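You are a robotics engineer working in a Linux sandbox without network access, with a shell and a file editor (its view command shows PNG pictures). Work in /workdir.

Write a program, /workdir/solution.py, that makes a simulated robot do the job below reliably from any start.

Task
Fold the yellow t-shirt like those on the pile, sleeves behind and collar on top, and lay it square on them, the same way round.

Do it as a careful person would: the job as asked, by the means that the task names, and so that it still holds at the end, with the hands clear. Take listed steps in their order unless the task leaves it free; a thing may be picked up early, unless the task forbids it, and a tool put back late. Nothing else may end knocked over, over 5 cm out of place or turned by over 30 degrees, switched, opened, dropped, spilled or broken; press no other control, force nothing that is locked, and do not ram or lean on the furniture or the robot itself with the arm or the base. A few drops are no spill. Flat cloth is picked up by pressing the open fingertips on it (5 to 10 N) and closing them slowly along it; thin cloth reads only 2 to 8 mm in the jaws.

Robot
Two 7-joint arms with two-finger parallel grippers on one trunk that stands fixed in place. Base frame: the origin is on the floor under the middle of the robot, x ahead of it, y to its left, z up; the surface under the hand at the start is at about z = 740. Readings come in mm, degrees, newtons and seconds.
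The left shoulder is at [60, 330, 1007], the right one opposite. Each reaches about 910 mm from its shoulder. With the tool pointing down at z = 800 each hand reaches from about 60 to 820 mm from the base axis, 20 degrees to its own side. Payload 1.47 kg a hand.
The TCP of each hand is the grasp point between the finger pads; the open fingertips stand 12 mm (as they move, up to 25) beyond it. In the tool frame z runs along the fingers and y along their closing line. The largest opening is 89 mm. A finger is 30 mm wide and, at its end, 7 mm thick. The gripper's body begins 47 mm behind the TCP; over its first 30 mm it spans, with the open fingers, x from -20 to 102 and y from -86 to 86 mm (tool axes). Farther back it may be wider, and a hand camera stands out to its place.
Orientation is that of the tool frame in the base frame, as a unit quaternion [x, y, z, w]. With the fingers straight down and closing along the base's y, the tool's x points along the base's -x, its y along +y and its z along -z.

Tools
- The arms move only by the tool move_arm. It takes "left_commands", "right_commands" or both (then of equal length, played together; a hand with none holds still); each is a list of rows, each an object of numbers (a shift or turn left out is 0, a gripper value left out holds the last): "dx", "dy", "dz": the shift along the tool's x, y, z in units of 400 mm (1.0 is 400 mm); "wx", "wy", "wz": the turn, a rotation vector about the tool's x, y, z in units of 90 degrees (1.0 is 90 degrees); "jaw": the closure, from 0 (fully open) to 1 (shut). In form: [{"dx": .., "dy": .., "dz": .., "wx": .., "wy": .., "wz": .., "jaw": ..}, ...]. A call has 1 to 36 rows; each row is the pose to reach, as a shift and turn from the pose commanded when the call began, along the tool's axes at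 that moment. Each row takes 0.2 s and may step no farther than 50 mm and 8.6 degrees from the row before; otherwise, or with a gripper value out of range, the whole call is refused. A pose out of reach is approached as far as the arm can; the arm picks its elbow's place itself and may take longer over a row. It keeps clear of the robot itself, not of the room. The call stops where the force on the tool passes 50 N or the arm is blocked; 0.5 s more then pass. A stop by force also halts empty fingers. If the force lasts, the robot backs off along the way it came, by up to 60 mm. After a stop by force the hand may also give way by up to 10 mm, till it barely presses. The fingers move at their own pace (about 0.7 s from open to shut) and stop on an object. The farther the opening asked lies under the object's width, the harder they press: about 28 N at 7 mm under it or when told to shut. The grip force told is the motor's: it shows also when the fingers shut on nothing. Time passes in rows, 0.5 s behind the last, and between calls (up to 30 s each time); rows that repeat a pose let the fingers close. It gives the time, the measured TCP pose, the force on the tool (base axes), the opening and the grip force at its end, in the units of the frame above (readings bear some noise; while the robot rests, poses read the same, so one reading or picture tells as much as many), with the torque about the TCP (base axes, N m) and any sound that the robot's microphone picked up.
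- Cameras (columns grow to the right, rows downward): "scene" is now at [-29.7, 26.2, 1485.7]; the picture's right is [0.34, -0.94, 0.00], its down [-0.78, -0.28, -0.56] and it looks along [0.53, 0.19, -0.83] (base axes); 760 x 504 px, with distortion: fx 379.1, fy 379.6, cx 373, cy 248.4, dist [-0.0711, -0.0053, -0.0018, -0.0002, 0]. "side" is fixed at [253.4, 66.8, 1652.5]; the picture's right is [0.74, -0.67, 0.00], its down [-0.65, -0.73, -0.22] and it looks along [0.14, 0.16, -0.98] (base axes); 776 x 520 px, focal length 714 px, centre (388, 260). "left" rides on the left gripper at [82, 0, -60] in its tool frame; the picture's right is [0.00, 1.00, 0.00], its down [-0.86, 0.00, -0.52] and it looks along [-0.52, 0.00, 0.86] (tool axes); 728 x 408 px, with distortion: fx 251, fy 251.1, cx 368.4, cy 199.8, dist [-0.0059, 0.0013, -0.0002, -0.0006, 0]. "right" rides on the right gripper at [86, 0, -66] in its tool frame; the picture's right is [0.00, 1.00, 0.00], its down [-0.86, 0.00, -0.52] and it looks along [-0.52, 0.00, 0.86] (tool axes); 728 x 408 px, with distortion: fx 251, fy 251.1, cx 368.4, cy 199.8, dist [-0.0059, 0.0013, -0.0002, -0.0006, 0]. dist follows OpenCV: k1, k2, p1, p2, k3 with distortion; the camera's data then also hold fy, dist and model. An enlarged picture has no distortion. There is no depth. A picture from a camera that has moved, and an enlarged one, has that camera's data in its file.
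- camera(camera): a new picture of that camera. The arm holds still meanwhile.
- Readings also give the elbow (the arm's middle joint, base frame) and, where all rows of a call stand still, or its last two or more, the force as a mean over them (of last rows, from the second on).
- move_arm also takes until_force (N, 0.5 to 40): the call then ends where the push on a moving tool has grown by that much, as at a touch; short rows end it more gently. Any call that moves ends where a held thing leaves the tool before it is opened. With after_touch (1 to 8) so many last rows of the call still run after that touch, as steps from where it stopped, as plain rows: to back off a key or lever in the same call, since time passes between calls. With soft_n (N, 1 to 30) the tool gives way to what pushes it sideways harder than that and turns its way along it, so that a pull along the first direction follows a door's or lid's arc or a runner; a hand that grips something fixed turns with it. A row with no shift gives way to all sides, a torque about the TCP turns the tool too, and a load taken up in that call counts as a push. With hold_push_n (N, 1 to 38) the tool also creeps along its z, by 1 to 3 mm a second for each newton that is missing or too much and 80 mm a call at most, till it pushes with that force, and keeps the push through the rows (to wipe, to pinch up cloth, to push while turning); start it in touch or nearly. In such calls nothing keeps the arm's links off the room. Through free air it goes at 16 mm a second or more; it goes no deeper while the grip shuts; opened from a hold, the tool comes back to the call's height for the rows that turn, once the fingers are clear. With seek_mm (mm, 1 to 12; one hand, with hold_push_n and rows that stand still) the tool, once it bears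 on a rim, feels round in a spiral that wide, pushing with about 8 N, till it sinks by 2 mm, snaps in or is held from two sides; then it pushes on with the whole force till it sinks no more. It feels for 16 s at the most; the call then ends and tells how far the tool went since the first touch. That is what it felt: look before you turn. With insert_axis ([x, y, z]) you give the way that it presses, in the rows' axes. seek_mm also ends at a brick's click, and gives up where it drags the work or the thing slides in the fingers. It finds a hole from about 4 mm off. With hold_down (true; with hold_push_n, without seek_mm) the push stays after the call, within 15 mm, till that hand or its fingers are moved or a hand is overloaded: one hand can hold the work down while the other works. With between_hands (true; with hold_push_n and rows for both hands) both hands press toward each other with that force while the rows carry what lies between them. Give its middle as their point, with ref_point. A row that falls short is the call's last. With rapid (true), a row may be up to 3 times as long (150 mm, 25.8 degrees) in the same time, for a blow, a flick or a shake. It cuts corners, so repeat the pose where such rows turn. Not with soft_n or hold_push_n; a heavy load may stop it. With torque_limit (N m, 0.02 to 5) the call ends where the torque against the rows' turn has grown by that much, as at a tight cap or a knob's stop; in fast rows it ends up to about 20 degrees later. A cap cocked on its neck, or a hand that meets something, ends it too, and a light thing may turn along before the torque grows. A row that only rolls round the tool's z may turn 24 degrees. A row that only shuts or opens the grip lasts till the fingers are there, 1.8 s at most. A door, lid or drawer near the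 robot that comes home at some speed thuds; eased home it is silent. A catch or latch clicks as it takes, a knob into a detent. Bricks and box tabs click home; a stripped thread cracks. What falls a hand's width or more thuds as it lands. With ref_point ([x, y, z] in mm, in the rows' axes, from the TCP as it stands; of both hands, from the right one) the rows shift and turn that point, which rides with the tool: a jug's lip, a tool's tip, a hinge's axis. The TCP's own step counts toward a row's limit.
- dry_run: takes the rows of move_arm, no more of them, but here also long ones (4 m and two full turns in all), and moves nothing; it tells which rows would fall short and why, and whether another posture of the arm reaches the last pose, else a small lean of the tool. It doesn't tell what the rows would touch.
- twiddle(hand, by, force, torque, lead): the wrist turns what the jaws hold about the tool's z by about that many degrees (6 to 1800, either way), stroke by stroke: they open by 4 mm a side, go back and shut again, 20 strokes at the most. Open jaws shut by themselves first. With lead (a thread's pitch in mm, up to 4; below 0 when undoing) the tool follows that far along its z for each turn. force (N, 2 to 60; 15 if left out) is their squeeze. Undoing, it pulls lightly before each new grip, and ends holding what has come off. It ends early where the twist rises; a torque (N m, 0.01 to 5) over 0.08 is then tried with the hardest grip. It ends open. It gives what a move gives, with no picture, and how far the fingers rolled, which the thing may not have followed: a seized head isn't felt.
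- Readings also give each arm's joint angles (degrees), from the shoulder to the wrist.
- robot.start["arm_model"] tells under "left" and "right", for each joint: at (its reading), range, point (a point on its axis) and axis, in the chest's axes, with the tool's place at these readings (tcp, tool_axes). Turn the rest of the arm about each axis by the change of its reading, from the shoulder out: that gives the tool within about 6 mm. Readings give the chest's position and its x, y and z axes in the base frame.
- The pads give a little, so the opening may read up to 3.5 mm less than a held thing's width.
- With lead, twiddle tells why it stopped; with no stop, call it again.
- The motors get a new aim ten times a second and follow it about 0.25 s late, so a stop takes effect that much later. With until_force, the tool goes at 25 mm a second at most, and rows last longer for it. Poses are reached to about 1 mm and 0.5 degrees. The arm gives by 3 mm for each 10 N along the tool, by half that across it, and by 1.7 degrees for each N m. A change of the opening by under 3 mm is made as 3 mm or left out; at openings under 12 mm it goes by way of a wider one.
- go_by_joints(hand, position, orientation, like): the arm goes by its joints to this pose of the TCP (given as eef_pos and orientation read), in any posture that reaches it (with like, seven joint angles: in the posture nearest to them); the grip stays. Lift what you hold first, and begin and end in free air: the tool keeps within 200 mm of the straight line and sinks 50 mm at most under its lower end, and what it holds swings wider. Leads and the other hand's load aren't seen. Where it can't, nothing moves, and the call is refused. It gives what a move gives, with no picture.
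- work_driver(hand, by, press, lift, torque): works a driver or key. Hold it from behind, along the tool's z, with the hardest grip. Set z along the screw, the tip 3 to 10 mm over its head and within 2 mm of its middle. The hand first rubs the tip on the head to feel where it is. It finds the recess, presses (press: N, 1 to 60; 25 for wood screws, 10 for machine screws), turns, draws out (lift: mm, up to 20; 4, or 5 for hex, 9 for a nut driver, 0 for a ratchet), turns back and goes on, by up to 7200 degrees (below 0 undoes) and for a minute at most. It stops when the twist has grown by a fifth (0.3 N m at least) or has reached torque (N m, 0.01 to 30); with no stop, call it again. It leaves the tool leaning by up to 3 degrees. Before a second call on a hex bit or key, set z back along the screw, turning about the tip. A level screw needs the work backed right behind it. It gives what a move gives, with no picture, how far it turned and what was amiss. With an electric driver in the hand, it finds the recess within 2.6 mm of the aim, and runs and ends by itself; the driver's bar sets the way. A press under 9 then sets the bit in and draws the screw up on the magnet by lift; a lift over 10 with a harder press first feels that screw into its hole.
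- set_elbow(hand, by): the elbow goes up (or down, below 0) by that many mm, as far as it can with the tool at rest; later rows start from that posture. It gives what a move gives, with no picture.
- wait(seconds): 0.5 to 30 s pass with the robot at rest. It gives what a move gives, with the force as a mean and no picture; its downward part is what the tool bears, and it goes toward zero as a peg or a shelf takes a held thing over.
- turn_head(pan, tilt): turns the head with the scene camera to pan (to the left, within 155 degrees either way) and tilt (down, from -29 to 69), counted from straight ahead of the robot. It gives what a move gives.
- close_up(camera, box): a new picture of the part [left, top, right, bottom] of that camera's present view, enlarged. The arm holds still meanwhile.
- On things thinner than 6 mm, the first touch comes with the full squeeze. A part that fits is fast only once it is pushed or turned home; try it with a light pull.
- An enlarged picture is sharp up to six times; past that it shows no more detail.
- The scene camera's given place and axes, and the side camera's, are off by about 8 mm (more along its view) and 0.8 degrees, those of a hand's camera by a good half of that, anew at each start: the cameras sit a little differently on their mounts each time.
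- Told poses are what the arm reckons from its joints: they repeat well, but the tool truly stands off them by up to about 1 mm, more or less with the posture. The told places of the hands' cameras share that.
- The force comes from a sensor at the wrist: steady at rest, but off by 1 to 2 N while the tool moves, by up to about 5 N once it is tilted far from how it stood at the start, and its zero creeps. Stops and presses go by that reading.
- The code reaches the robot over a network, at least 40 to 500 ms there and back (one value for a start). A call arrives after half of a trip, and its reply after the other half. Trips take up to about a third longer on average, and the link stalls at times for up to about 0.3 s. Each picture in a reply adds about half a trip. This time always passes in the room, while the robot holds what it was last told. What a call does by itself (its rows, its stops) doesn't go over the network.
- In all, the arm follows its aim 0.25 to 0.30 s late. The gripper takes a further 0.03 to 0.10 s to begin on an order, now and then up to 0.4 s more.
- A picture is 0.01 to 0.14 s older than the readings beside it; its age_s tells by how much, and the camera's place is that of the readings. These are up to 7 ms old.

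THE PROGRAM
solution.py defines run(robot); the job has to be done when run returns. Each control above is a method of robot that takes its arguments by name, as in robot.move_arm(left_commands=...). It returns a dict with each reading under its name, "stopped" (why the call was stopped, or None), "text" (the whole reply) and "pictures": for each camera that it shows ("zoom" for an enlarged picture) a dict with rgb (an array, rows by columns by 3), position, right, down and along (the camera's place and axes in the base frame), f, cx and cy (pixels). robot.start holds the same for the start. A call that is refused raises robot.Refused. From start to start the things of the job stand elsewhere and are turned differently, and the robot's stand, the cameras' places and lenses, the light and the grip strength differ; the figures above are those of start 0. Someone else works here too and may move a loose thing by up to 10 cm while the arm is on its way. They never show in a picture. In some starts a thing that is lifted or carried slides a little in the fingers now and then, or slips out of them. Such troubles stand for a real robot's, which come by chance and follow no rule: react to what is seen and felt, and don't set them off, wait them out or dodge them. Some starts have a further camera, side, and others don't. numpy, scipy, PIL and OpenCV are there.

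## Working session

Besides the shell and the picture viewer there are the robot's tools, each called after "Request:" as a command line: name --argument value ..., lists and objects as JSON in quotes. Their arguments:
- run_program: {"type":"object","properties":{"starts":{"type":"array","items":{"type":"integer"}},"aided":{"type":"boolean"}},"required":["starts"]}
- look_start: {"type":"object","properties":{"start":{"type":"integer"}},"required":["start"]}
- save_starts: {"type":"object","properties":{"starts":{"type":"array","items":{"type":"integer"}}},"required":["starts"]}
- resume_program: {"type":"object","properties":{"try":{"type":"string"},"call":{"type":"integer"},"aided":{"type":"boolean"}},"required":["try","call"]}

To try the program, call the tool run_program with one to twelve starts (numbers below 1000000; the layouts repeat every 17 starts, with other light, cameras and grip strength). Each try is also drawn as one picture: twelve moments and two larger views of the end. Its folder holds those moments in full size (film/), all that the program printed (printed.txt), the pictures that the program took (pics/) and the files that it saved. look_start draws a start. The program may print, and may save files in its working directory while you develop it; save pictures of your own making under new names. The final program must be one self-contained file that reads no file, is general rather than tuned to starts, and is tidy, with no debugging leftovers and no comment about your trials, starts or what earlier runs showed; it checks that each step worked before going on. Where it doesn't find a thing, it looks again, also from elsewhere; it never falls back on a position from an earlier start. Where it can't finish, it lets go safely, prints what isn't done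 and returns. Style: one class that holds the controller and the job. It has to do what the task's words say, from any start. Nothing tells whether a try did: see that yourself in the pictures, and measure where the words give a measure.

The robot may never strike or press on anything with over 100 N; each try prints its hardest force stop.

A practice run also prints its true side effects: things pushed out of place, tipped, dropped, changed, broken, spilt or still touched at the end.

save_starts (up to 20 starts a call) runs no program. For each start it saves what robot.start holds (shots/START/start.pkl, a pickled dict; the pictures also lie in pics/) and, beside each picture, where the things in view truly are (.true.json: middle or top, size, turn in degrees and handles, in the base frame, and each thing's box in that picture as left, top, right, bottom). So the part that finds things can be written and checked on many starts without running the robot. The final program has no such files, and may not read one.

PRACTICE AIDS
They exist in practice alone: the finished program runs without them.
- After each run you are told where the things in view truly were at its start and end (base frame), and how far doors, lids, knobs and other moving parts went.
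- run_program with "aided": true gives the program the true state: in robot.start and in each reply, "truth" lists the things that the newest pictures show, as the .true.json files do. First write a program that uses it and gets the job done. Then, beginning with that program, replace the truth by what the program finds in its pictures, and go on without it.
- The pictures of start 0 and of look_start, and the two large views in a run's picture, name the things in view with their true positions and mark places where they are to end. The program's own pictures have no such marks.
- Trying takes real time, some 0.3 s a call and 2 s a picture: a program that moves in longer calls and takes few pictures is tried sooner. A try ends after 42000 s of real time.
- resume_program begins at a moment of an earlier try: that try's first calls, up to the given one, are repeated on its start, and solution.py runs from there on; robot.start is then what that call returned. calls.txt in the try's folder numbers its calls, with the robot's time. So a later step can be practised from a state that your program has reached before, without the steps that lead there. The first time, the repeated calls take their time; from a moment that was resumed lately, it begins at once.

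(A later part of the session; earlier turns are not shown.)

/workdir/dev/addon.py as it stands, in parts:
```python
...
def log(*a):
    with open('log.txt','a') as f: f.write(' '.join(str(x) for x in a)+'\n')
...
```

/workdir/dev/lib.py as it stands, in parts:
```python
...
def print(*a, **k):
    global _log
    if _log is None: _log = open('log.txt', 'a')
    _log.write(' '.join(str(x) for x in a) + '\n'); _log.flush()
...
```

View /workdir/dev/view/m.png

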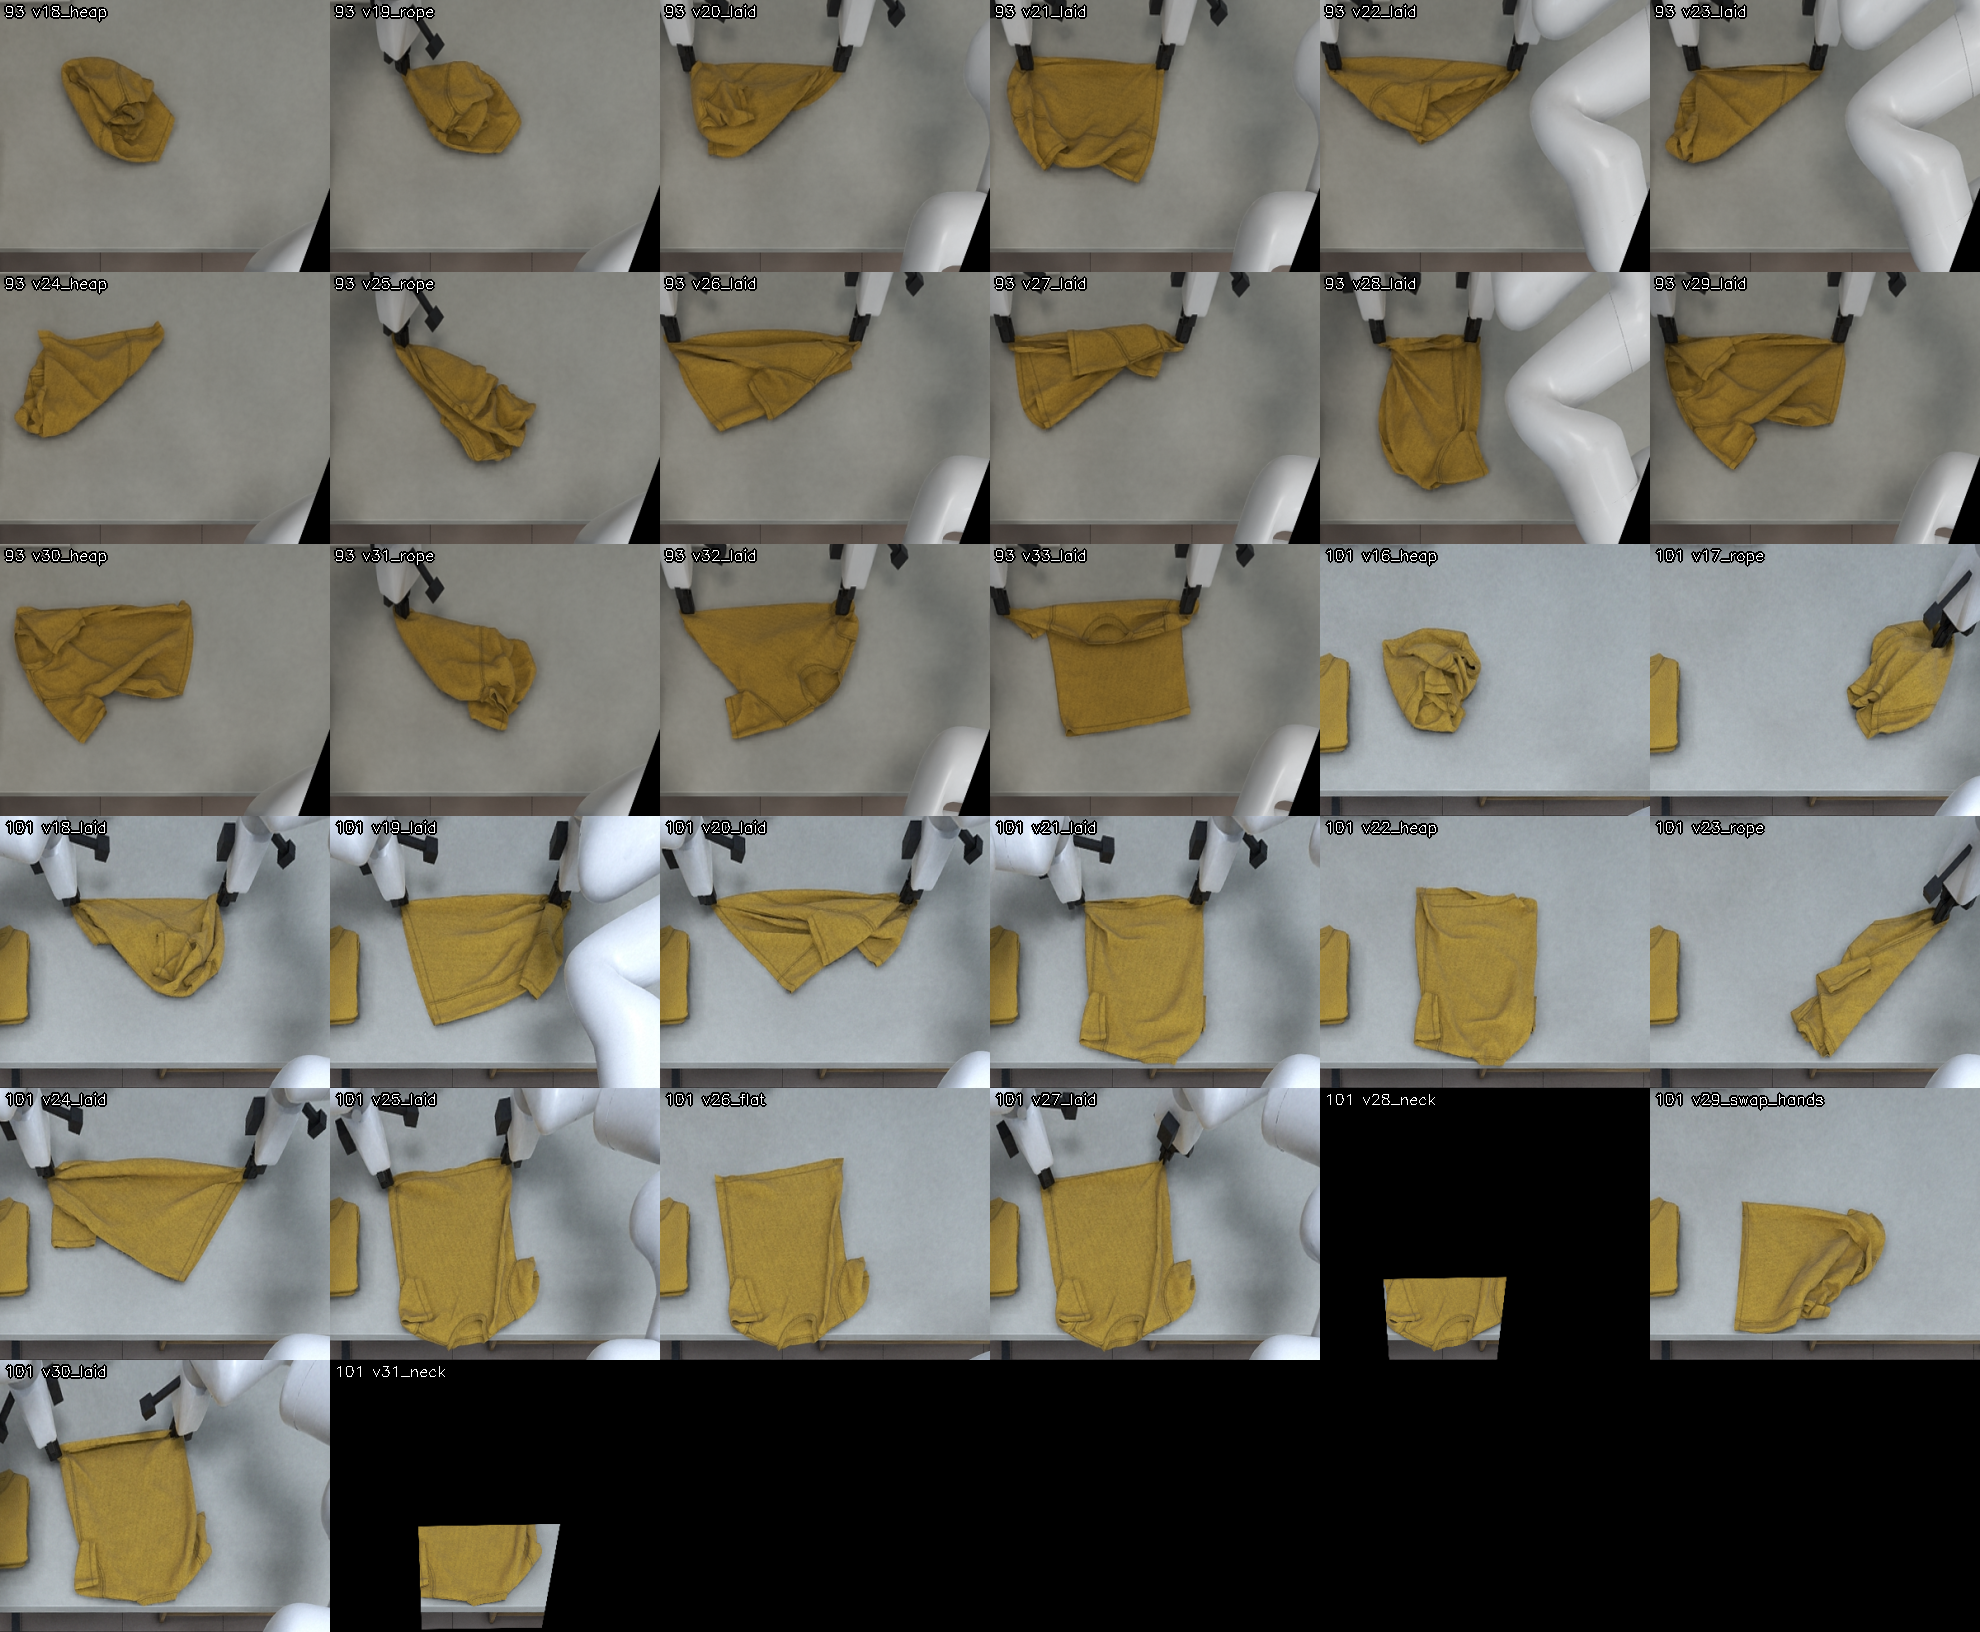

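```bash
cd /workdir; python3 - <<'E'
import glob,re
for d in sorted(glob.glob('runs/020_*'),key=lambda f:int(f.split('start')[1])):
    L=open(d+'/log.txt').read().split('\n')
    for i,l in enumerate(L):
        if re.match(r'#\d+ draw_out move_arm',l):
            prev=[x for x in L[:i] if re.match(r' +[lr] \[',x)][-1]
            f=lambda x:re.sub(r'\s+',' ',re.sub(r'F \[.*?\]|q \[.*','',x))
            print(d[-3:],re.search(r't=\S+',l).group(0),f(prev),'->',f(L[i+1]),'SLIP' if 'STOP' in l else '')
E
grep -h -A3 "NOT THERE" runs/020_*/log.txt | head -0; grep -h -B3 -E "NOT THERE (pinch|fold_side|turn_over)" runs/020_start{85,87,89,93}/log.txt | cut -c1-250 | grep -v "^--" | head -60
```

```text
t85 t=32.1  l [478.8 51. 5.1] gap 5.6 4.7  ->  l [667.4 73.8 15.9] gap 2.8 28.2  
t85 t=187.1  l [330.8 467. 46.7] gap 2.8 4.4  ->  l [670.1 73.7 20.3] gap 2.4 3.5  
t85 t=203.8  l [683.3 79.9 2.1] gap 2.4 27.5  ->  l [667.8 74.5 15.5] gap 2.4 27.9  
t86 t=33.6  l [494.6 40.7 2.5] gap 2.4 27.9  ->  l [688.5 75.4 16.9] gap 2.4 28.3  
t86 t=140.2  l [ 565.5 -266.2 11.9] gap 4.3 3.7  ->  l [691.5 74.1 17.7] gap 2.4 27.4  
t87 t=34.3  l [432.7 -26.9 2.5] gap 2.4 28.1  ->  l [668.2 75.6 14.5] gap 1.9 28.0  
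t87 t=148.3  l [ 534.9 -214.8 7.8] gap 6.8 5.6  ->  l [669. 76.1 15.8] gap 2.4 28.0  
t89 t=28.3  l [536.3 45.1 2.8] gap 2.4 28.5  ->  l [668.5 76.7 14.8] gap 2.1 28.0  
t89 t=132.5  l [429.6 268.3 48.8] gap 2.1 27.6  ->  l [669.2 74.1 16.8] gap 2.1 27.8  
t89 t=149.5  l [681.5 82.8 3.4] gap 2.1 28.0  ->  l [668.6 73.9 16.1] gap 2.1 27.2  
t89 t=351.0  l [727.6 57.9 6.4] gap 3.9 4.1  ->  l [667.9 74.5 15.6] gap 2.7 28.2  
t90 t=28.4  l [407.9 -8.7 2.8] gap 2.6 21.5  ->  l [669.3 76.6 16. ] gap 2.6 22.0  
t92 t=34.0  l [276.3 -45.4 2.7] gap 2.3 27.7  ->  l [669.1 77.3 14.9] gap 2.3 28.0  
t92 t=152.4  l [ 525.4 -240.2 3.8] gap 3.6 27.5  ->  l [671.2 76.3 16.9] gap 3.2 27.7  
t93 t=35.7  l [449.1 136.5 2.7] gap 2.4 27.9  ->  l [669.7 75.2 16.9] gap 2.4 28.2  
t93 t=207.3  l [379.2 365.5 49.1] gap 2.4 27.3  ->  l [669.6 74.3 18.6] gap 2.1 28.1  
t93 t=225.9  l [684.4 86.3 1.8] gap 2.7 27.7  ->  l [668.4 73.3 15.8] gap 2.7 28.1  
t93 t=326.2  l [ 710.4 -142. 9.9] gap 2.1 27.5  ->  l [669.1 76. 14.6] gap 2.1 27.3  
t93 t=431.4  l [ 687.9 -210.9 11.1] gap 2.1 28.1  ->  l [668.5 74.4 17.5] gap 1.5 28.0  
t95 t=27.9  l [497.7 36.9 3.5] gap 2.3 27.7  ->  l [728.2 78. 14.7] gap 2.3 28.5  
t95 t=134.0  l [528.4 263.8 48.8] gap 2.1 27.8  ->  l [728.7 74.8 17.5] gap 2.1 27.9  
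t95 t=148.1  r [ 548.9 -167.4 3.7] gap 2.3 27.7  ->  r [ 729.5 -439.4 18.3] gap 2.1 27.6  
t95 t=320.6  l [528.9 263.2 49.1] gap 1.7 28.2  ->  l [ 396.5 -371.8 524.9] gap 0.0 23.3  SLIP
t96 t=29.9  l [515.3 78.1 2.5] gap 2.5 27.5  ->  l [727.1 75.7 15.2] gap 2.5 27.4  
t96 t=131.3  l [576. -10.5 7.9] gap 0.8 28.3  ->  l [ 411.7 -331.3 476.4] gap 0.0 23.1  SLIP
t96 t=147.3  r [ 552.7 -297. 4.1] gap 5.6 5.0  ->  r [ 726.8 -441.1 17.1] gap 2.8 28.7  
t96 t=274.9  l [527.9 268.4 47.9] gap 2.8 28.2  ->  l [726.7 75.4 18.2] gap 2.8 28.5  
t96 t=293.6  l [576.3 -90.4 3.5] gap 3.6 3.6  ->  l [726.6 73.5 16.3] gap 3.1 2.6  
t96 t=454.6  l [527.5 269. 48.2] gap 1.7 27.8  ->  l [ 402.9 -301. 494.1] gap 0.0 22.4  SLIP
t96 t=477.1  l [ 578.1 -232.8 5.5] gap 2.0 27.8  ->  l [727.7 73.7 15.6] gap 2.5 27.9  
t97 t=30.9  l [375.5 68.3 2.4] gap 2.4 28.4  ->  l [668.2 76.4 16.8] gap 2.4 28.0  
t99 t=33.2  l [306.3 41. 2.5] gap 2.4 20.6  ->  l [668.5 75.8 16. ] gap 2.4 21.2  
t99 t=143.5  l [ 543.6 -210.2 5.3] gap 5.9 4.1  ->  l [670.4 75.6 16.3] gap 3.5 20.9  
101 t=31.5  l [514.6 58.2 2.2] gap 3.6 3.7  ->  l [728. 75.6 15.2] gap 1.9 28.0  
101 t=59.4  l [ 710.9 -107.9 5.6] gap 0.8 27.9  ->  l [728.7 72.9 17.1] gap 0.8 28.1  
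101 t=203.0  l [528.3 260.6 48.1] gap 1.9 28.1  ->  l [728.4 74.1 17.6] gap 1.9 28.0  
101 t=218.6  r [753.6 95.1 10.3] gap 2.9 28.3  ->  r [ 731.8 -439.1 18.6] gap 2.9 27.9  
101 t=312.1  r [814.1 15.2 10.1] gap 2.4 28.0  ->  r [ 729.9 -439.8 19.4] gap 2.4 27.8  
101 t=480.2  l [752.3 100.4 5.7] gap 1.6 28.1  ->  l [729.5 74.6 17.6] gap 1.6 27.7  
#132 pinch move_arm rows 8 wall 23/6146 t=295.8
      l [713.5 121.4   8.2] F [0.1, 0.0, -0.2] gap 25.2 0.1 q [169, -66, -132, 64, -42, 65, 33]
      r [417.4 216.    7. ] F [0.2, 0.1, -0.2] gap 24.5 0.0 q [-76, -63, 122, 90, 52, 48, 2]
   NOT THERE pinch
#137 pinch move_arm rows 7 wall 8/6350 t=309.0 left hand out of reach, approached as far as the arm can: row 6 (row 6: joint 1 at its end (1 is at the shoulder); short by 54.0 mm and 5.0 degrees)
      l [ 427.2 -187.7   81.1] F [-0.2, 0.1, -0.3] gap 24.5 0.1 q [175, -89, -88, 118, -130, 90, 85]
      r [ 696.9 -155.1   56.4] F [0.2, -0.1, 0.0] gap 24.8 0.0 q [-14, 54, 43, 75, -32, 62, 31]
   NOT THERE pinch
#140 pinch move_arm rows 7 wall 7/6367 t=315.9 left hand out of reach, approached as far as the arm can: row 6 (row 6: joint 1 at its end (1 is at the shoulder); short by 54.0 mm and 5.0 degrees)
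      l [ 427.9 -186.9   77.6] F [0.0, 0.1, -0.1] gap 24.5 0.0 q [175, -88, -89, 118, -130, 89, 86]
      r [ 697.4 -155.9   59.5] F [0.4, -0.1, 0.0] gap 24.8 0.1 q [-14, 54, 43, 75, -31, 62, 30]
   NOT THERE pinch
#112 pinch move_arm rows 7 wall 15/5428 t=255.4
      l [687.1  65.1   2.5] F [0.3, 0.8, -0.4] gap 25.2 0.3 q [-3, 62, 41, 69, -36, 60, 46]
      r [419.8  64.5  10.9] F [0.2, 0.2, 0.5] gap 24.8 0.0 q [-60, -67, 105, 119, 72, 50, -13]
   NOT THERE pinch
#119 turn_over move_arm rows 9 wall 52/5762 t=274.2 left hand out of reach, approached as far as the arm can: row 4 (row 4: the arm would meet the other arm; short by 23.0 mm and 1.0 degrees)
      l [ 441.7 -280.1   80.4] F [0.3, 0.3, -0.2] gap 2.4 28.0 q [-64, -74, 110, 94, 69, 28, -1]
      r [ 712.2 -169.3   35.8] F [0.2, -0.2, 0.2] gap 2.4 28.5 q [-144, -59, 138, 68, 45, 69, -16]
   NOT THERE turn_over
#190 turn_over move_arm rows 10 wall 34/8341 t=407.1 left hand out of reach, approached as far as the arm can: row 5 (row 5: joint 1 at its end (1 is at the shoulder); short by 3.0 mm and 0.0 degrees)
      l [708.3 -20.6  45.3] F [-0.6, -0.4, 0.3] gap 2.4 26.9 q [175, -87, -90, 57, -88, 80, 51]
      r [425.9   7.2  79.8] F [0.2, 0.3, -0.5] gap 2.4 28.0 q [-65, -40, 105, 122, 42, 49, 0]
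   NOT THERE turn_over
      r [ 417.7 -120.8   12.9] F [0.9, 0.2, -0.3] gap 2.4 27.9 q [-74, -39, 108, 135, 47, 46, -5]
#192 turn_over move_arm rows 4 wall 22/8402 t=409.5 left hand out of reach, approached as far as the arm can: row 1 (row 1: joint 1 at its end (1 is at the shoulder); short by 4.0 mm and 0.0 degrees)
      l [707.6 -26.9  42.7] F [-1.0, -0.5, 0.6] gap 2.4 26.4 q [175, -87, -90, 57, -88, 79, 52]
   NOT THERE turn_over
#193 fold_side move_arm rows 12 wall 28/8430 t=410.7 left hand out of reach, approached as far as the arm can: row 3 (row 3: joint 1 at its end (1 is at the shoulder); short by 11.0 mm and 1.0 degrees)
      l [707.7 -28.8  46.4] F [-0.7, -0.7, 0.6] gap 22.5 0.1 q [175, -87, -90, 57, -88, 79, 52]
      r [ 417.8 -132.    14.5] F [0.3, 0.2, 0.0] gap 22.5 0.0 q [-74, -38, 107, 136, 47, 45, -7]
   NOT THERE fold_side
#194 fold_side move_arm rows 10 wall 20/8450 t=411.6 left hand out of reach, approached as far as the arm can: row 1 (row 1: joint 1 at its end (1 is at the shoulder); short by 4.0 mm and 0.0 degrees)
      l [707.6 -27.8  71.4] F [-0.7, -0.4, 0.6] gap 22.5 0.0 q [176, -83, -92, 57, -84, 79, 51]
   NOT THERE fold_side
#198 pinch move_arm rows 8 wall 8/8494 t=419.6 left hand out of reach, approached as far as the arm can: row 6 (row 6: joint 1 at its end (1 is at the shoulder); short by 31.0 mm and 3.0 degrees)
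      l [ 401.2 -193.5   98.1] F [-1.2, -0.5, 1.1] gap 25.2 0.1 q [175, -78, -89, 117, -116, 82, 89]
      r [ 651.6 -309.2   87.5] F [0.4, -0.4, 0.0] gap 25.2 0.1 q [-36, 39, 46, 95, -26, 58, 21]
   NOT THERE pinch
#201 pinch move_arm rows 8 wall 7/8510 t=425.5 left hand out of reach, approached as far as the arm can: row 6 (row 6: joint 1 at its end (1 is at the shoulder); short by 33.0 mm and 3.0 degrees)
      l [ 397.9 -193.3   98.5] F [-1.2, -0.3, 1.1] gap 25.2 0.0 q [175, -79, -89, 117, -117, 82, 89]
      r [ 649.5 -308.2   84.4] F [0.4, -0.5, -0.4] gap 25.2 0.0 q [-37, 40, 47, 95, -27, 58, 21]
   NOT THERE pinch
#217 pinch move_arm rows 7 wall 12/11435 t=552.4 left hand out of reach, approached as far as the arm can: row 6 (row 6: joint 1 at its end (1 is at the shoulder); short by 23.0 mm and 2.0 degrees)
      l [ 402.5 -185.    72.7] F [-0.4, 0.5, -0.4] gap 25.2 0.0 q [175, -92, -89, 123, -135, 93, 85]
      r [ 717.3 -155.9   58.2] F [0.1, -0.2, 0.1] gap 24.3 0.0 q [-140, -62, 128, 65, 53, 74, -12]
   NOT THERE pinch
#218 fold_side move_arm rows 10 wall 5/11440 t=553.8 left hand out of reach, approached as far as the arm can: row 3 (row 3: the arm would meet the other arm; short by 14.0 mm and 0.0 degrees)
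      l [ 402.3 -184.9   94.1] F [-0.3, 0.3, 0.1] gap 22.5 0.2 q [175, -84, -89, 122, -128, 90, 87]
      r [ 717.1 -156.8   93.9] F [0.1, 0.0, 0.3] gap 21.6 0.2 q [-140, -59, 127, 63, 51, 78, -11]
   NOT THERE fold_side
#222 pinch move_arm rows 7 wall 10/11469 t=563.1 left hand out of reach, approached as far as the arm can: row 6 (row 6: joint 1 at its end (1 is at the shoulder); short by 25.0 mm and 2.0 degrees)
      l [ 403.6 -183.7   70.9] F [-0.4, 0.3, 0.0] gap 25.2 0.1 q [175, -87, -91, 122, -132, 90, 87]
      r [ 718.3 -158.7   55.4] F [0.0, -0.5, 0.1] gap 24.3 0.1 q [-141, -61, 131, 64, 50, 74, -10]
   NOT THERE pinch
#223 fold_side move_arm rows 10 wall 6/11475 t=564.8 left hand out of reach, approached as far as the arm can: row 4 (row 4: the arm would meet the other arm; short by 33.0 mm and 0.0 degrees)
      l [ 403.6 -183.6  108.8] F [-0.3, 0.6, -0.3] gap 22.5 0.1 q [175, -86, -86, 122, -128, 93, 85]
      r [ 718.9 -159.2  125. ] F [-0.2, -0.3, -0.3] gap 21.6 0.0 q [-142, -58, 128, 59, 48, 81, -8]
   NOT THERE fold_side
```

```bash
cd /workdir; wc -l dev/final_src.py dev/addon.py; sed -n 1,400p dev/final_src.py
```

```text
 1041 dev/final_src.py
   57 dev/addon.py
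 1098 total
"""Shake out a T-shirt, fold it like those on the pile and lay it on them.

Lengths are in mm, angles in degrees, places in the base frame. A garment's pose is (x, y, heading):
the point between the tips of its collar, and the direction from its hem to its collar. Points of the
pattern are (across, down) from there. A hand's aim is the place of its fingertips (xy, and z over the
table), the side to which its camera points, the lean of its fingers and their gap.
"""
from contextlib import suppress
from types import SimpleNamespace

import cv2
import numpy as np
from scipy import ndimage
from scipy.optimize import least_squares
from scipy.spatial.transform import Rotation

HANDS = ("left", "right")
SIDE = {"left": 1, "right": -1}
OTHER = {"left": "right", "right": "left"}
SHOULDER = {hand: np.array([60.0, 330.0 * SIDE[hand], 1007.0]) for hand in HANDS}
FULL_GAP = 89.0
FINGERTIP = 24.6  # beyond the TCP, with the jaws nearly shut
WRIST = 247.0  # behind the TCP
WRIST_OFFSET = 76.0
LEAST_STRETCH = 185.0  # of an arm, shoulder to wrist
MOST_STRETCH = 612.0
REACH = 828.0  # along the table, from under the shoulder
PARK = {"left": dict(xy=(330, 500), z=260, side=20.0, lean=(0, 0)),
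        "right": dict(xy=(330, -620), z=260, side=-20.0, lean=(0, 0))}
UNDERPASS_LEANS = {"left": (45, 35), "right": (15, 0)}  # where a sleeve is taken and where it is laid
HEAD_POSES = ((0, 55), (30, 55), (-30, 55), (0, 42))

TABLE = 740.0
LENGTH = 445.0
SLEEVE_ROWS = (40, 215)
HEM_ROWS = (340, 470)
SLEEVE_MIRROR = {"left": 109.5, "right": 117.0}  # how far across lie the lines over which they are turned
HEM_MIRROR = {"left": 86.0, "right": 92.0}
PILE_HALF_WIDTH = 90.0
PILE_LENGTH = 218.0
PILE_HEIGHT = 42.0
STACK_HEIGHT = 62.0

MOST_ATTEMPTS = 12
TIME_FOR_NEATNESS = 480.0  # s; till then an untidy result is done over
TIME_FOR_ATTEMPTS = 750.0  # s

CELL = 2.0
GRID_X = np.arange(130.0, 1100.0, CELL)
GRID_Y = np.arange(-850.0, 760.0, CELL)


def unit(vector):
    return np.asarray(vector, float) / np.linalg.norm(vector)


def azimuth(vector):
    return float(np.degrees(np.arctan2(vector[1], vector[0])))


def direction(angle):
    return np.array([np.cos(np.radians(angle)), np.sin(np.radians(angle))])


def wrap(angle):
    return (angle + 180) % 360 - 180


def mirrored_line(*corners, spacing=6.0):
    """Points along a line of the pattern, and along its mirror image."""
    corners = np.array(corners, float)
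    half = np.vstack([np.linspace(a, b, max(2, int(np.linalg.norm(b - a) / spacing)), endpoint=False)
                      for a, b in zip(corners, corners[1:])])
    return np.vstack([half, half * [-1, 1]])


COLLAR = ((0, 15), (25, 13), (42, 0), (54, 8))
SHIRT_OUTLINE = np.vstack([mirrored_line(*COLLAR, (127, 41)), mirrored_line((157, 200), (155, 370), spacing=9)])
COLLAR_OUTLINE = mirrored_line(*COLLAR, (66, 13), spacing=4)
HEM_OUTLINE = mirrored_line((0, 0), (150, 0), (155, 8), (155, 130))
FOLDED_OUTLINE = mirrored_line(*COLLAR, (88, 22), (91, 35), (87, 205), (75, 215), (0, 218))
FRONT_NECKLINE = mirrored_line((0, 67), (14, 65), (27, 59), (38, 49), (45, 38), spacing=3)


def place(pose, points):
    """Where points of the pattern lie for a garment in this pose."""
    points = np.asarray(points, float)
    return pose[:2] + points[..., :1] * direction(pose[2] + 90) - points[..., 1:] * direction(pose[2])


def unplace(pose, points):
    offset = np.asarray(points, float) - pose[:2]
    return np.stack([offset @ direction(pose[2] + 90), -offset @ direction(pose[2])], -1)


def at_height(points, z):
    points = np.asarray(points, float)
    return np.concatenate([points, np.full(points.shape[:-1] + (1,), float(z))], -1)


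def project(picture, points):
    offset = np.asarray(points, float) - picture["position"]
    depth = offset @ picture["along"]
    depth = np.where(depth > 1, depth, np.nan)
    x, y = offset @ picture["right"] / depth, offset @ picture["down"] / depth
    if picture.get("dist") is not None:
        k1, k2, p1, p2, k3 = picture["dist"]
        r2 = x * x + y * y
        gain = np.where(r2 < 3.2, 1 + k1 * r2 + k2 * r2 ** 2 + k3 * r2 ** 3, np.nan)
        x, y = (x * gain + 2 * p1 * x * y + p2 * (r2 + 2 * x * x),
                y * gain + p1 * (r2 + 2 * y * y) + 2 * p2 * x * y)
    return np.stack([picture["cx"] + picture["f"] * x, picture["cy"] + picture.get("fy", picture["f"]) * y], -1)


def resample(picture, points):
    """The colours that a picture shows at a grid of points; black outside it."""
    pixels = np.nan_to_num(project(picture, points), nan=-9).astype(np.float32)
    return cv2.remap(np.ascontiguousarray(picture["rgb"]), pixels[..., 0], pixels[..., 1], cv2.INTER_LINEAR)


def remounted(picture, error):
    """The picture with its camera shifted and turned along its own axes."""
    axes = np.array([picture[key] for key in ("right", "down", "along")]).T
    turned = axes @ Rotation.from_rotvec(error[3:], degrees=True).as_matrix()
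    return dict(picture, position=picture["position"] + axes @ error[:3],
                right=turned[:, 0], down=turned[:, 1], along=turned[:, 2])


def find_fingertips(picture, tip, turn):
    """The pixel at which the shut fingertips' end shows, and how well they match there."""
    corners = np.array([[x, y, z] for x in (-15, 15) for y in (-7, 7) for z in (-22, 0)])
    expected = project(picture, tip)
    scale = picture["f"] / np.linalg.norm(tip - picture["position"])
    half = int(40 * scale)
    outline = project(picture, tip + turn.apply(corners)) - expected + half
    shape = np.zeros((2 * half, 2 * half), np.uint8)
    cv2.fillConvexPoly(shape, cv2.convexHull(np.round(outline * 8).astype(np.int32)), 1, shift=3)
    end = np.arange(2 * half)[:, None] > outline[:, 1].max() - 14 * scale
    inside = end & (shape > 0) & (cv2.distanceTransform(shape, cv2.DIST_L2, 5) < 4 * scale)
    around = end & (shape == 0) & (cv2.distanceTransform(1 - shape, cv2.DIST_L2, 5) < 4 * scale)
    light = cv2.GaussianBlur(picture["rgb"], (0, 0), 1).max(2).astype(np.float32)
    dark = np.clip(2 - light / (0.35 * np.percentile(light, 70)), 0, 1).astype(np.float32)
    match = cv2.matchTemplate(dark, (inside / inside.sum() - around / around.sum()).astype(np.float32), cv2.TM_CCORR)
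    rows, columns = np.indices(match.shape) + half
    match[np.hypot(columns - expected[0], rows - expected[1]) > 50 * scale] = -1
    best = np.unravel_index(match.argmax(), match.shape)
    return np.array([columns[best], rows[best]], float), float(match[best])


def yellow(colours):
    hsv = cv2.cvtColor(cv2.GaussianBlur(colours, (0, 0), 0.6), cv2.COLOR_RGB2HSV)
    mask = (hsv[..., 0] >= 16) & (hsv[..., 0] <= 32) & (hsv[..., 1] > 120) & (hsv[..., 2] > 25)
    return ndimage.binary_opening(mask, np.ones((2, 2)))


def table_grid(z):
    return at_height(np.stack(np.meshgrid(GRID_X, GRID_Y, indexing="ij"), -1), z)


def patches(mask, least=4000):
    """The connected parts of a mask of the table, largest first."""
    labels, _ = ndimage.label(mask)
    areas = np.bincount(labels.ravel())[1:] * CELL ** 2
    found = []
    for label in np.argsort(-areas)[:np.sum(areas > least)] + 1:
        part = ndimage.binary_fill_holes(labels == label).astype(np.uint8)
        rows, columns = np.nonzero(part)
        outside = cv2.distanceTransform(1 - part, cv2.DIST_L2, 5) - cv2.distanceTransform(part, cv2.DIST_L2, 5)
        found.append(SimpleNamespace(points=np.c_[GRID_X[rows], GRID_Y[columns]], area=len(rows) * CELL ** 2,
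                                     outside=(outside - 0.5 * np.sign(outside)) * CELL))
    return found


def beyond_edge(patch, points):
    """How far points lie outside a patch (below 0: inside it)."""
    cells = (np.asarray(points) - [GRID_X[0], GRID_Y[0]]) / CELL
    return ndimage.map_coordinates(patch.outside, np.moveaxis(cells, -1, 0), order=1, mode="nearest")


def fit_outline(patch, outline, headings=range(0, 360, 6), near=None, foot=None):
    """The pose in which an outline best follows a patch's edge, and the share of it that does.

    For a thick thing, foot tells where the points under the outline show.
    """
    def misfit(pose):
        points = place(pose, outline)
        off = beyond_edge(patch, points)
        return off if foot is None else np.maximum(off, beyond_edge(patch, foot(points)))

    points, guesses = patch.points[::7], [] if near is None else [near]
    for heading in headings:
        across, down = unplace(np.array([0, 0, heading]), points).T
        top = down.min()
        for rows in (down < top + 25, down < top + 110, down > top + outline[:, 1].max() - 60):
            if rows.any():
                middle = (across[rows].min() + across[rows].max()) / 2
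                guesses.append(np.r_[place(np.array([0, 0, heading]), (middle, top)), heading])
    guesses.sort(key=lambda pose: np.minimum(abs(misfit(pose)), 25).mean())
    fits = []
    for pose in guesses[:6]:
        for slack in (10, 3):
            pose = least_squares(misfit, pose, loss="cauchy", f_scale=slack, x_scale=[1, 1, 0.3], max_nfev=12).x
        fits.append((pose, float(np.mean(abs(misfit(pose)) < 6)), np.minimum(abs(misfit(pose)), 12).mean()))
    return min(fits, key=lambda fit: fit[2])[:2]


def neckline(picture, pose, z):
    """How clearly the seam of the deep front neckline shows, and how far off its place in the pattern."""
    grid = np.stack(np.meshgrid(np.arange(-100.0, 101), np.arange(-20.0, 110), indexing="ij"), -1)
    light = resample(picture, at_height(place(pose, grid), z)).astype(np.float32)[..., :2].sum(-1) + 1
    lines = np.clip(1 - cv2.GaussianBlur(light, (0, 0), 1.2) / cv2.GaussianBlur(light, (0, 0), 5), -0.05, 0.08)
    shifts = np.array([(across, down) for across in range(-44, 45, 2) for down in range(-24, 25)])
    lowest = FRONT_NECKLINE[0]
    seams = [lowest + (FRONT_NECKLINE - lowest) @ [[1, skew], [0, depth]] for depth in (0.7, 1, 1.35) for skew in (-0.2, 0, 0.2)]
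    cells = np.round(np.array(seams)[:, None] + shifts[:, None] - grid[0, 0]).astype(int)
    strength = np.percentile(lines[cells[..., 0], cells[..., 1]], 30, axis=-1).max(0)
    return float(strength.max()), shifts[strength.argmax()]


def tip_of(points, outward, inset=14):
    """A point just inside the corner that lies farthest this way, and the direction in which that corner points."""
    end = points[np.argmax(points @ outward)]
    distance = np.linalg.norm(points - end, axis=1)
    way = unit(end - points[distance < 45].mean(0))
    near = points[distance < 28]
    reach = (near @ way).max()
    middle = near[near @ way > reach - 2 * inset].mean(0)
    return middle + way * (reach - inset - middle @ way), azimuth(way)


def edge_of(points, through, outward):
    """Where a finger-wide lane through a point, followed in this direction, leaves the cloth."""
    offset = points - through
    lane = offset[abs(offset @ direction(outward + 90)) < 11] @ direction(outward)
    if len(lane) < 20:
        return None
    return through + direction(outward) * (np.sort(lane)[-6] + CELL / 2)


def tool_turn(camera_side, lean):
    """The tool with its camera at this azimuth and its fingers leaning by a level vector of degrees."""
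    upright = Rotation.from_euler("xz", [180, camera_side], degrees=True)
    return Rotation.from_rotvec([lean[1], -lean[0], 0], degrees=True) * upright


def arm_stretch(hand, tip, turn):
    """The distance from shoulder to wrist, and the roll of the last joint."""
    x, y, z = turn.as_matrix().T
    reach = tip - (FINGERTIP + WRIST) * z - SHOULDER[hand]
    across = reach - (reach @ z) * z
    return np.hypot(reach @ z, np.linalg.norm(across) - WRIST_OFFSET), azimuth((across @ x, across @ y))


def within_reach(hand, tip, camera_side, lean):
    """The lean, with as much more of it from or to the shoulder as the arm needs to get there."""
    def stretch(lean):
        return arm_stretch(hand, tip, tool_turn(camera_side, lean))[0]

    cramped = stretch(lean) < LEAST_STRETCH
    way = unit((tip - SHOULDER[hand])[:2]) * (-1 if cramped else 1)
    extra = 0.0
    for step in (8, 2, 0.5):
        while extra < 85 and (stretch(lean + extra * way) < LEAST_STRETCH if cramped
                              else stretch(lean + extra * way) > MOST_STRETCH):
            extra += step
        extra = max(0.0, extra - step)
    return lean + extra * way


def splayed(lean, bearing):
    """Leans for two hands close together, which keep their bodies apart."""
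    return {hand: np.asarray(lean) - SIDE[hand] * 10 * direction(bearing) for hand in HANDS}


def tip_drop(turn, gap):
    """How far the lowest corner of the fingertips lies under their middle."""
    x, y, _ = turn.as_matrix().T
    return 13 * abs(x[2]) + (gap / 2 + 5) * abs(y[2])


class ShirtFolder:
    def __init__(self, robot):
        self.robot = robot
        self.troubles = (RuntimeError, ValueError, IndexError, robot.Refused)
        self.state = dict(robot.start)
        self.aim = {hand: dict(side=0.0, gap=FULL_GAP) for hand in HANDS}
        for hand in HANDS:
            self.take_stock(hand)
        self.scene = None
        self.mount = np.zeros(6)
        self.pile = None
        self.front = None
        self.on_pile = False
        self.flaws = []

    def require(self, condition, trouble):
        if not condition:
            raise RuntimeError(trouble)

    def want(self, condition, flaw):
        """A matter of neatness: worth starting over while there is time, and reported after that."""
        if not condition:
            self.require(self.state["t"] > TIME_FOR_NEATNESS, flaw)
            self.flaws.append(flaw)

    # ---- arms ----

    def call(self, control, **arguments):
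        reply = getattr(self.robot, control)(**arguments)
        self.state.update(reply)
        return reply

    def turn(self, hand):
        return Rotation.from_quat(self.state[hand + "_orientation"])

    def tip(self, hand):
        return self.state[hand + "_eef_pos"] + self.turn(hand).apply([0, 0, FINGERTIP])

    def width(self):
        return float(np.linalg.norm(self.tip("left") - self.tip("right")))

    def bearing(self):
        return azimuth(self.tip("left") - self.tip("right"))

    def holds(self, *hands):
        return all(0.6 < self.state[hand + "_finger_gap"] < 12 and self.aim[hand]["gap"] == 0 for hand in hands)

    def pose_for(self, aim):
        """TCP, turn and gap for an aim; its height is that of the fingertips' lowest corner."""
        turn = tool_turn(aim["side"], aim["lean"])
        tip = np.r_[aim["xy"], TABLE + aim["z"] + tip_drop(turn, aim["gap"])]
        return tip - turn.apply([0, 0, FINGERTIP]), turn, aim["gap"]

    def resolved(self, hand, aim, change):
        """The changed aim, leaning as it must for the arm to get there."""
        aim = dict(aim, **change)
        aim["xy"], aim["lean"] = np.array(aim["xy"], float), np.array(aim["lean"], float)
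        out = aim["xy"] - SHOULDER[hand][:2]
        self.require("xy" not in change or aim["z"] > 140 or np.linalg.norm(out) < REACH + 8, "the shirt lies out of reach")
        aim["side"] = azimuth(out) + wrap(aim["side"] - azimuth(out))
        aim["lean"] = within_reach(hand, np.r_[aim["xy"], TABLE + aim["z"] + 6], aim["side"], aim["lean"])
        return aim

    def plan(self, legs):
        """Rows for each hand. A leg gives changes of the hands' aims, and may give a step length and least rows."""
        def load(a, b, step):
            tip_step = a[0] + a[1].apply([0, 0, FINGERTIP]) - b[0] - b[1].apply([0, 0, FINGERTIP])
            return max(np.linalg.norm(a[0] - b[0]) / min(2 * step, 135), np.linalg.norm(tip_step) / step,
                       np.degrees((a[1].inv() * b[1]).magnitude()) / (20 if step > 60 else 14))

        def path(start, end, count):
            return [self.pose_for({key: start[key] + (end[key] - start[key]) * k / count for key in end})
                    for k in range(count + 1)]

        hands = [hand for hand in HANDS if any(hand in leg for leg in legs)]
        aims = {hand: self.aim[hand] for hand in hands}
        rows = {hand: [] for hand in hands}
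        for leg in legs:
            ends = {hand: self.resolved(hand, aims[hand], leg.get(hand, {})) for hand in hands}
            count = leg.get("rows", 1)
            while True:
                paths = {hand: path(aims[hand], ends[hand], count) for hand in hands}
                most = max(load(a, b, leg.get("step", 45)) for poses in paths.values() for a, b in zip(poses, poses[1:]))
                if most <= 1:
                    break
                count = max(count + 1, int(count * most))
            for hand in hands:
                rows[hand] += paths[hand][1:]
            aims = ends
        return rows, aims

    def commands(self, rows):
        commands = {}
        for hand, poses in rows.items():
            origin, back = np.array(self.state[hand + "_eef_pos"]), self.turn(hand).inv()
            commands[hand + "_commands"] = [
                dict(zip(("dx", "dy", "dz", "wx", "wy", "wz", "jaw"),
                         np.r_[back.apply(tcp - origin) / 400, (back * turn).as_rotvec(degrees=True) / 90,
                               np.clip(1 - gap / FULL_GAP, 0, 1)].tolist())) for tcp, turn, gap in poses]
        return commands

    def take_stock(self, hand):
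        """Sets the aim to where the hand is."""
        turn, tip, aim = self.turn(hand), self.tip(hand), self.aim[hand]
        fingers = turn.apply([0, 0, 1])
        lean = fingers[:2] / max(np.linalg.norm(fingers[:2]), 1e-9) * np.degrees(np.arccos(np.clip(-fingers[2], -1, 1)))
        side = azimuth(((tool_turn(0, lean) * tool_turn(0, (0, 0)).inv()).inv() * turn).apply([1, 0, 0]))
        self.aim[hand] = dict(xy=tip[:2], z=tip[2] - TABLE - tip_drop(turn, aim["gap"]),
                              side=aim["side"] + wrap(side - aim["side"]), lean=lean, gap=aim["gap"])

    def go(self, *legs, **options):
        """Plays the legs; true if the hands got to their ends."""
        rows, aims = self.plan(legs)
        count = len(next(iter(rows.values())))
        share = int(np.ceil(count / np.ceil(count / 30)))
        for first in range(0, count, share):
            part = {hand: poses[first:first + share] for hand, poses in rows.items()}
            try:
                stopped = self.call("move_arm", **self.commands(part), **(options or {"rapid": True}))["stopped"]
            except self.robot.Refused:
```

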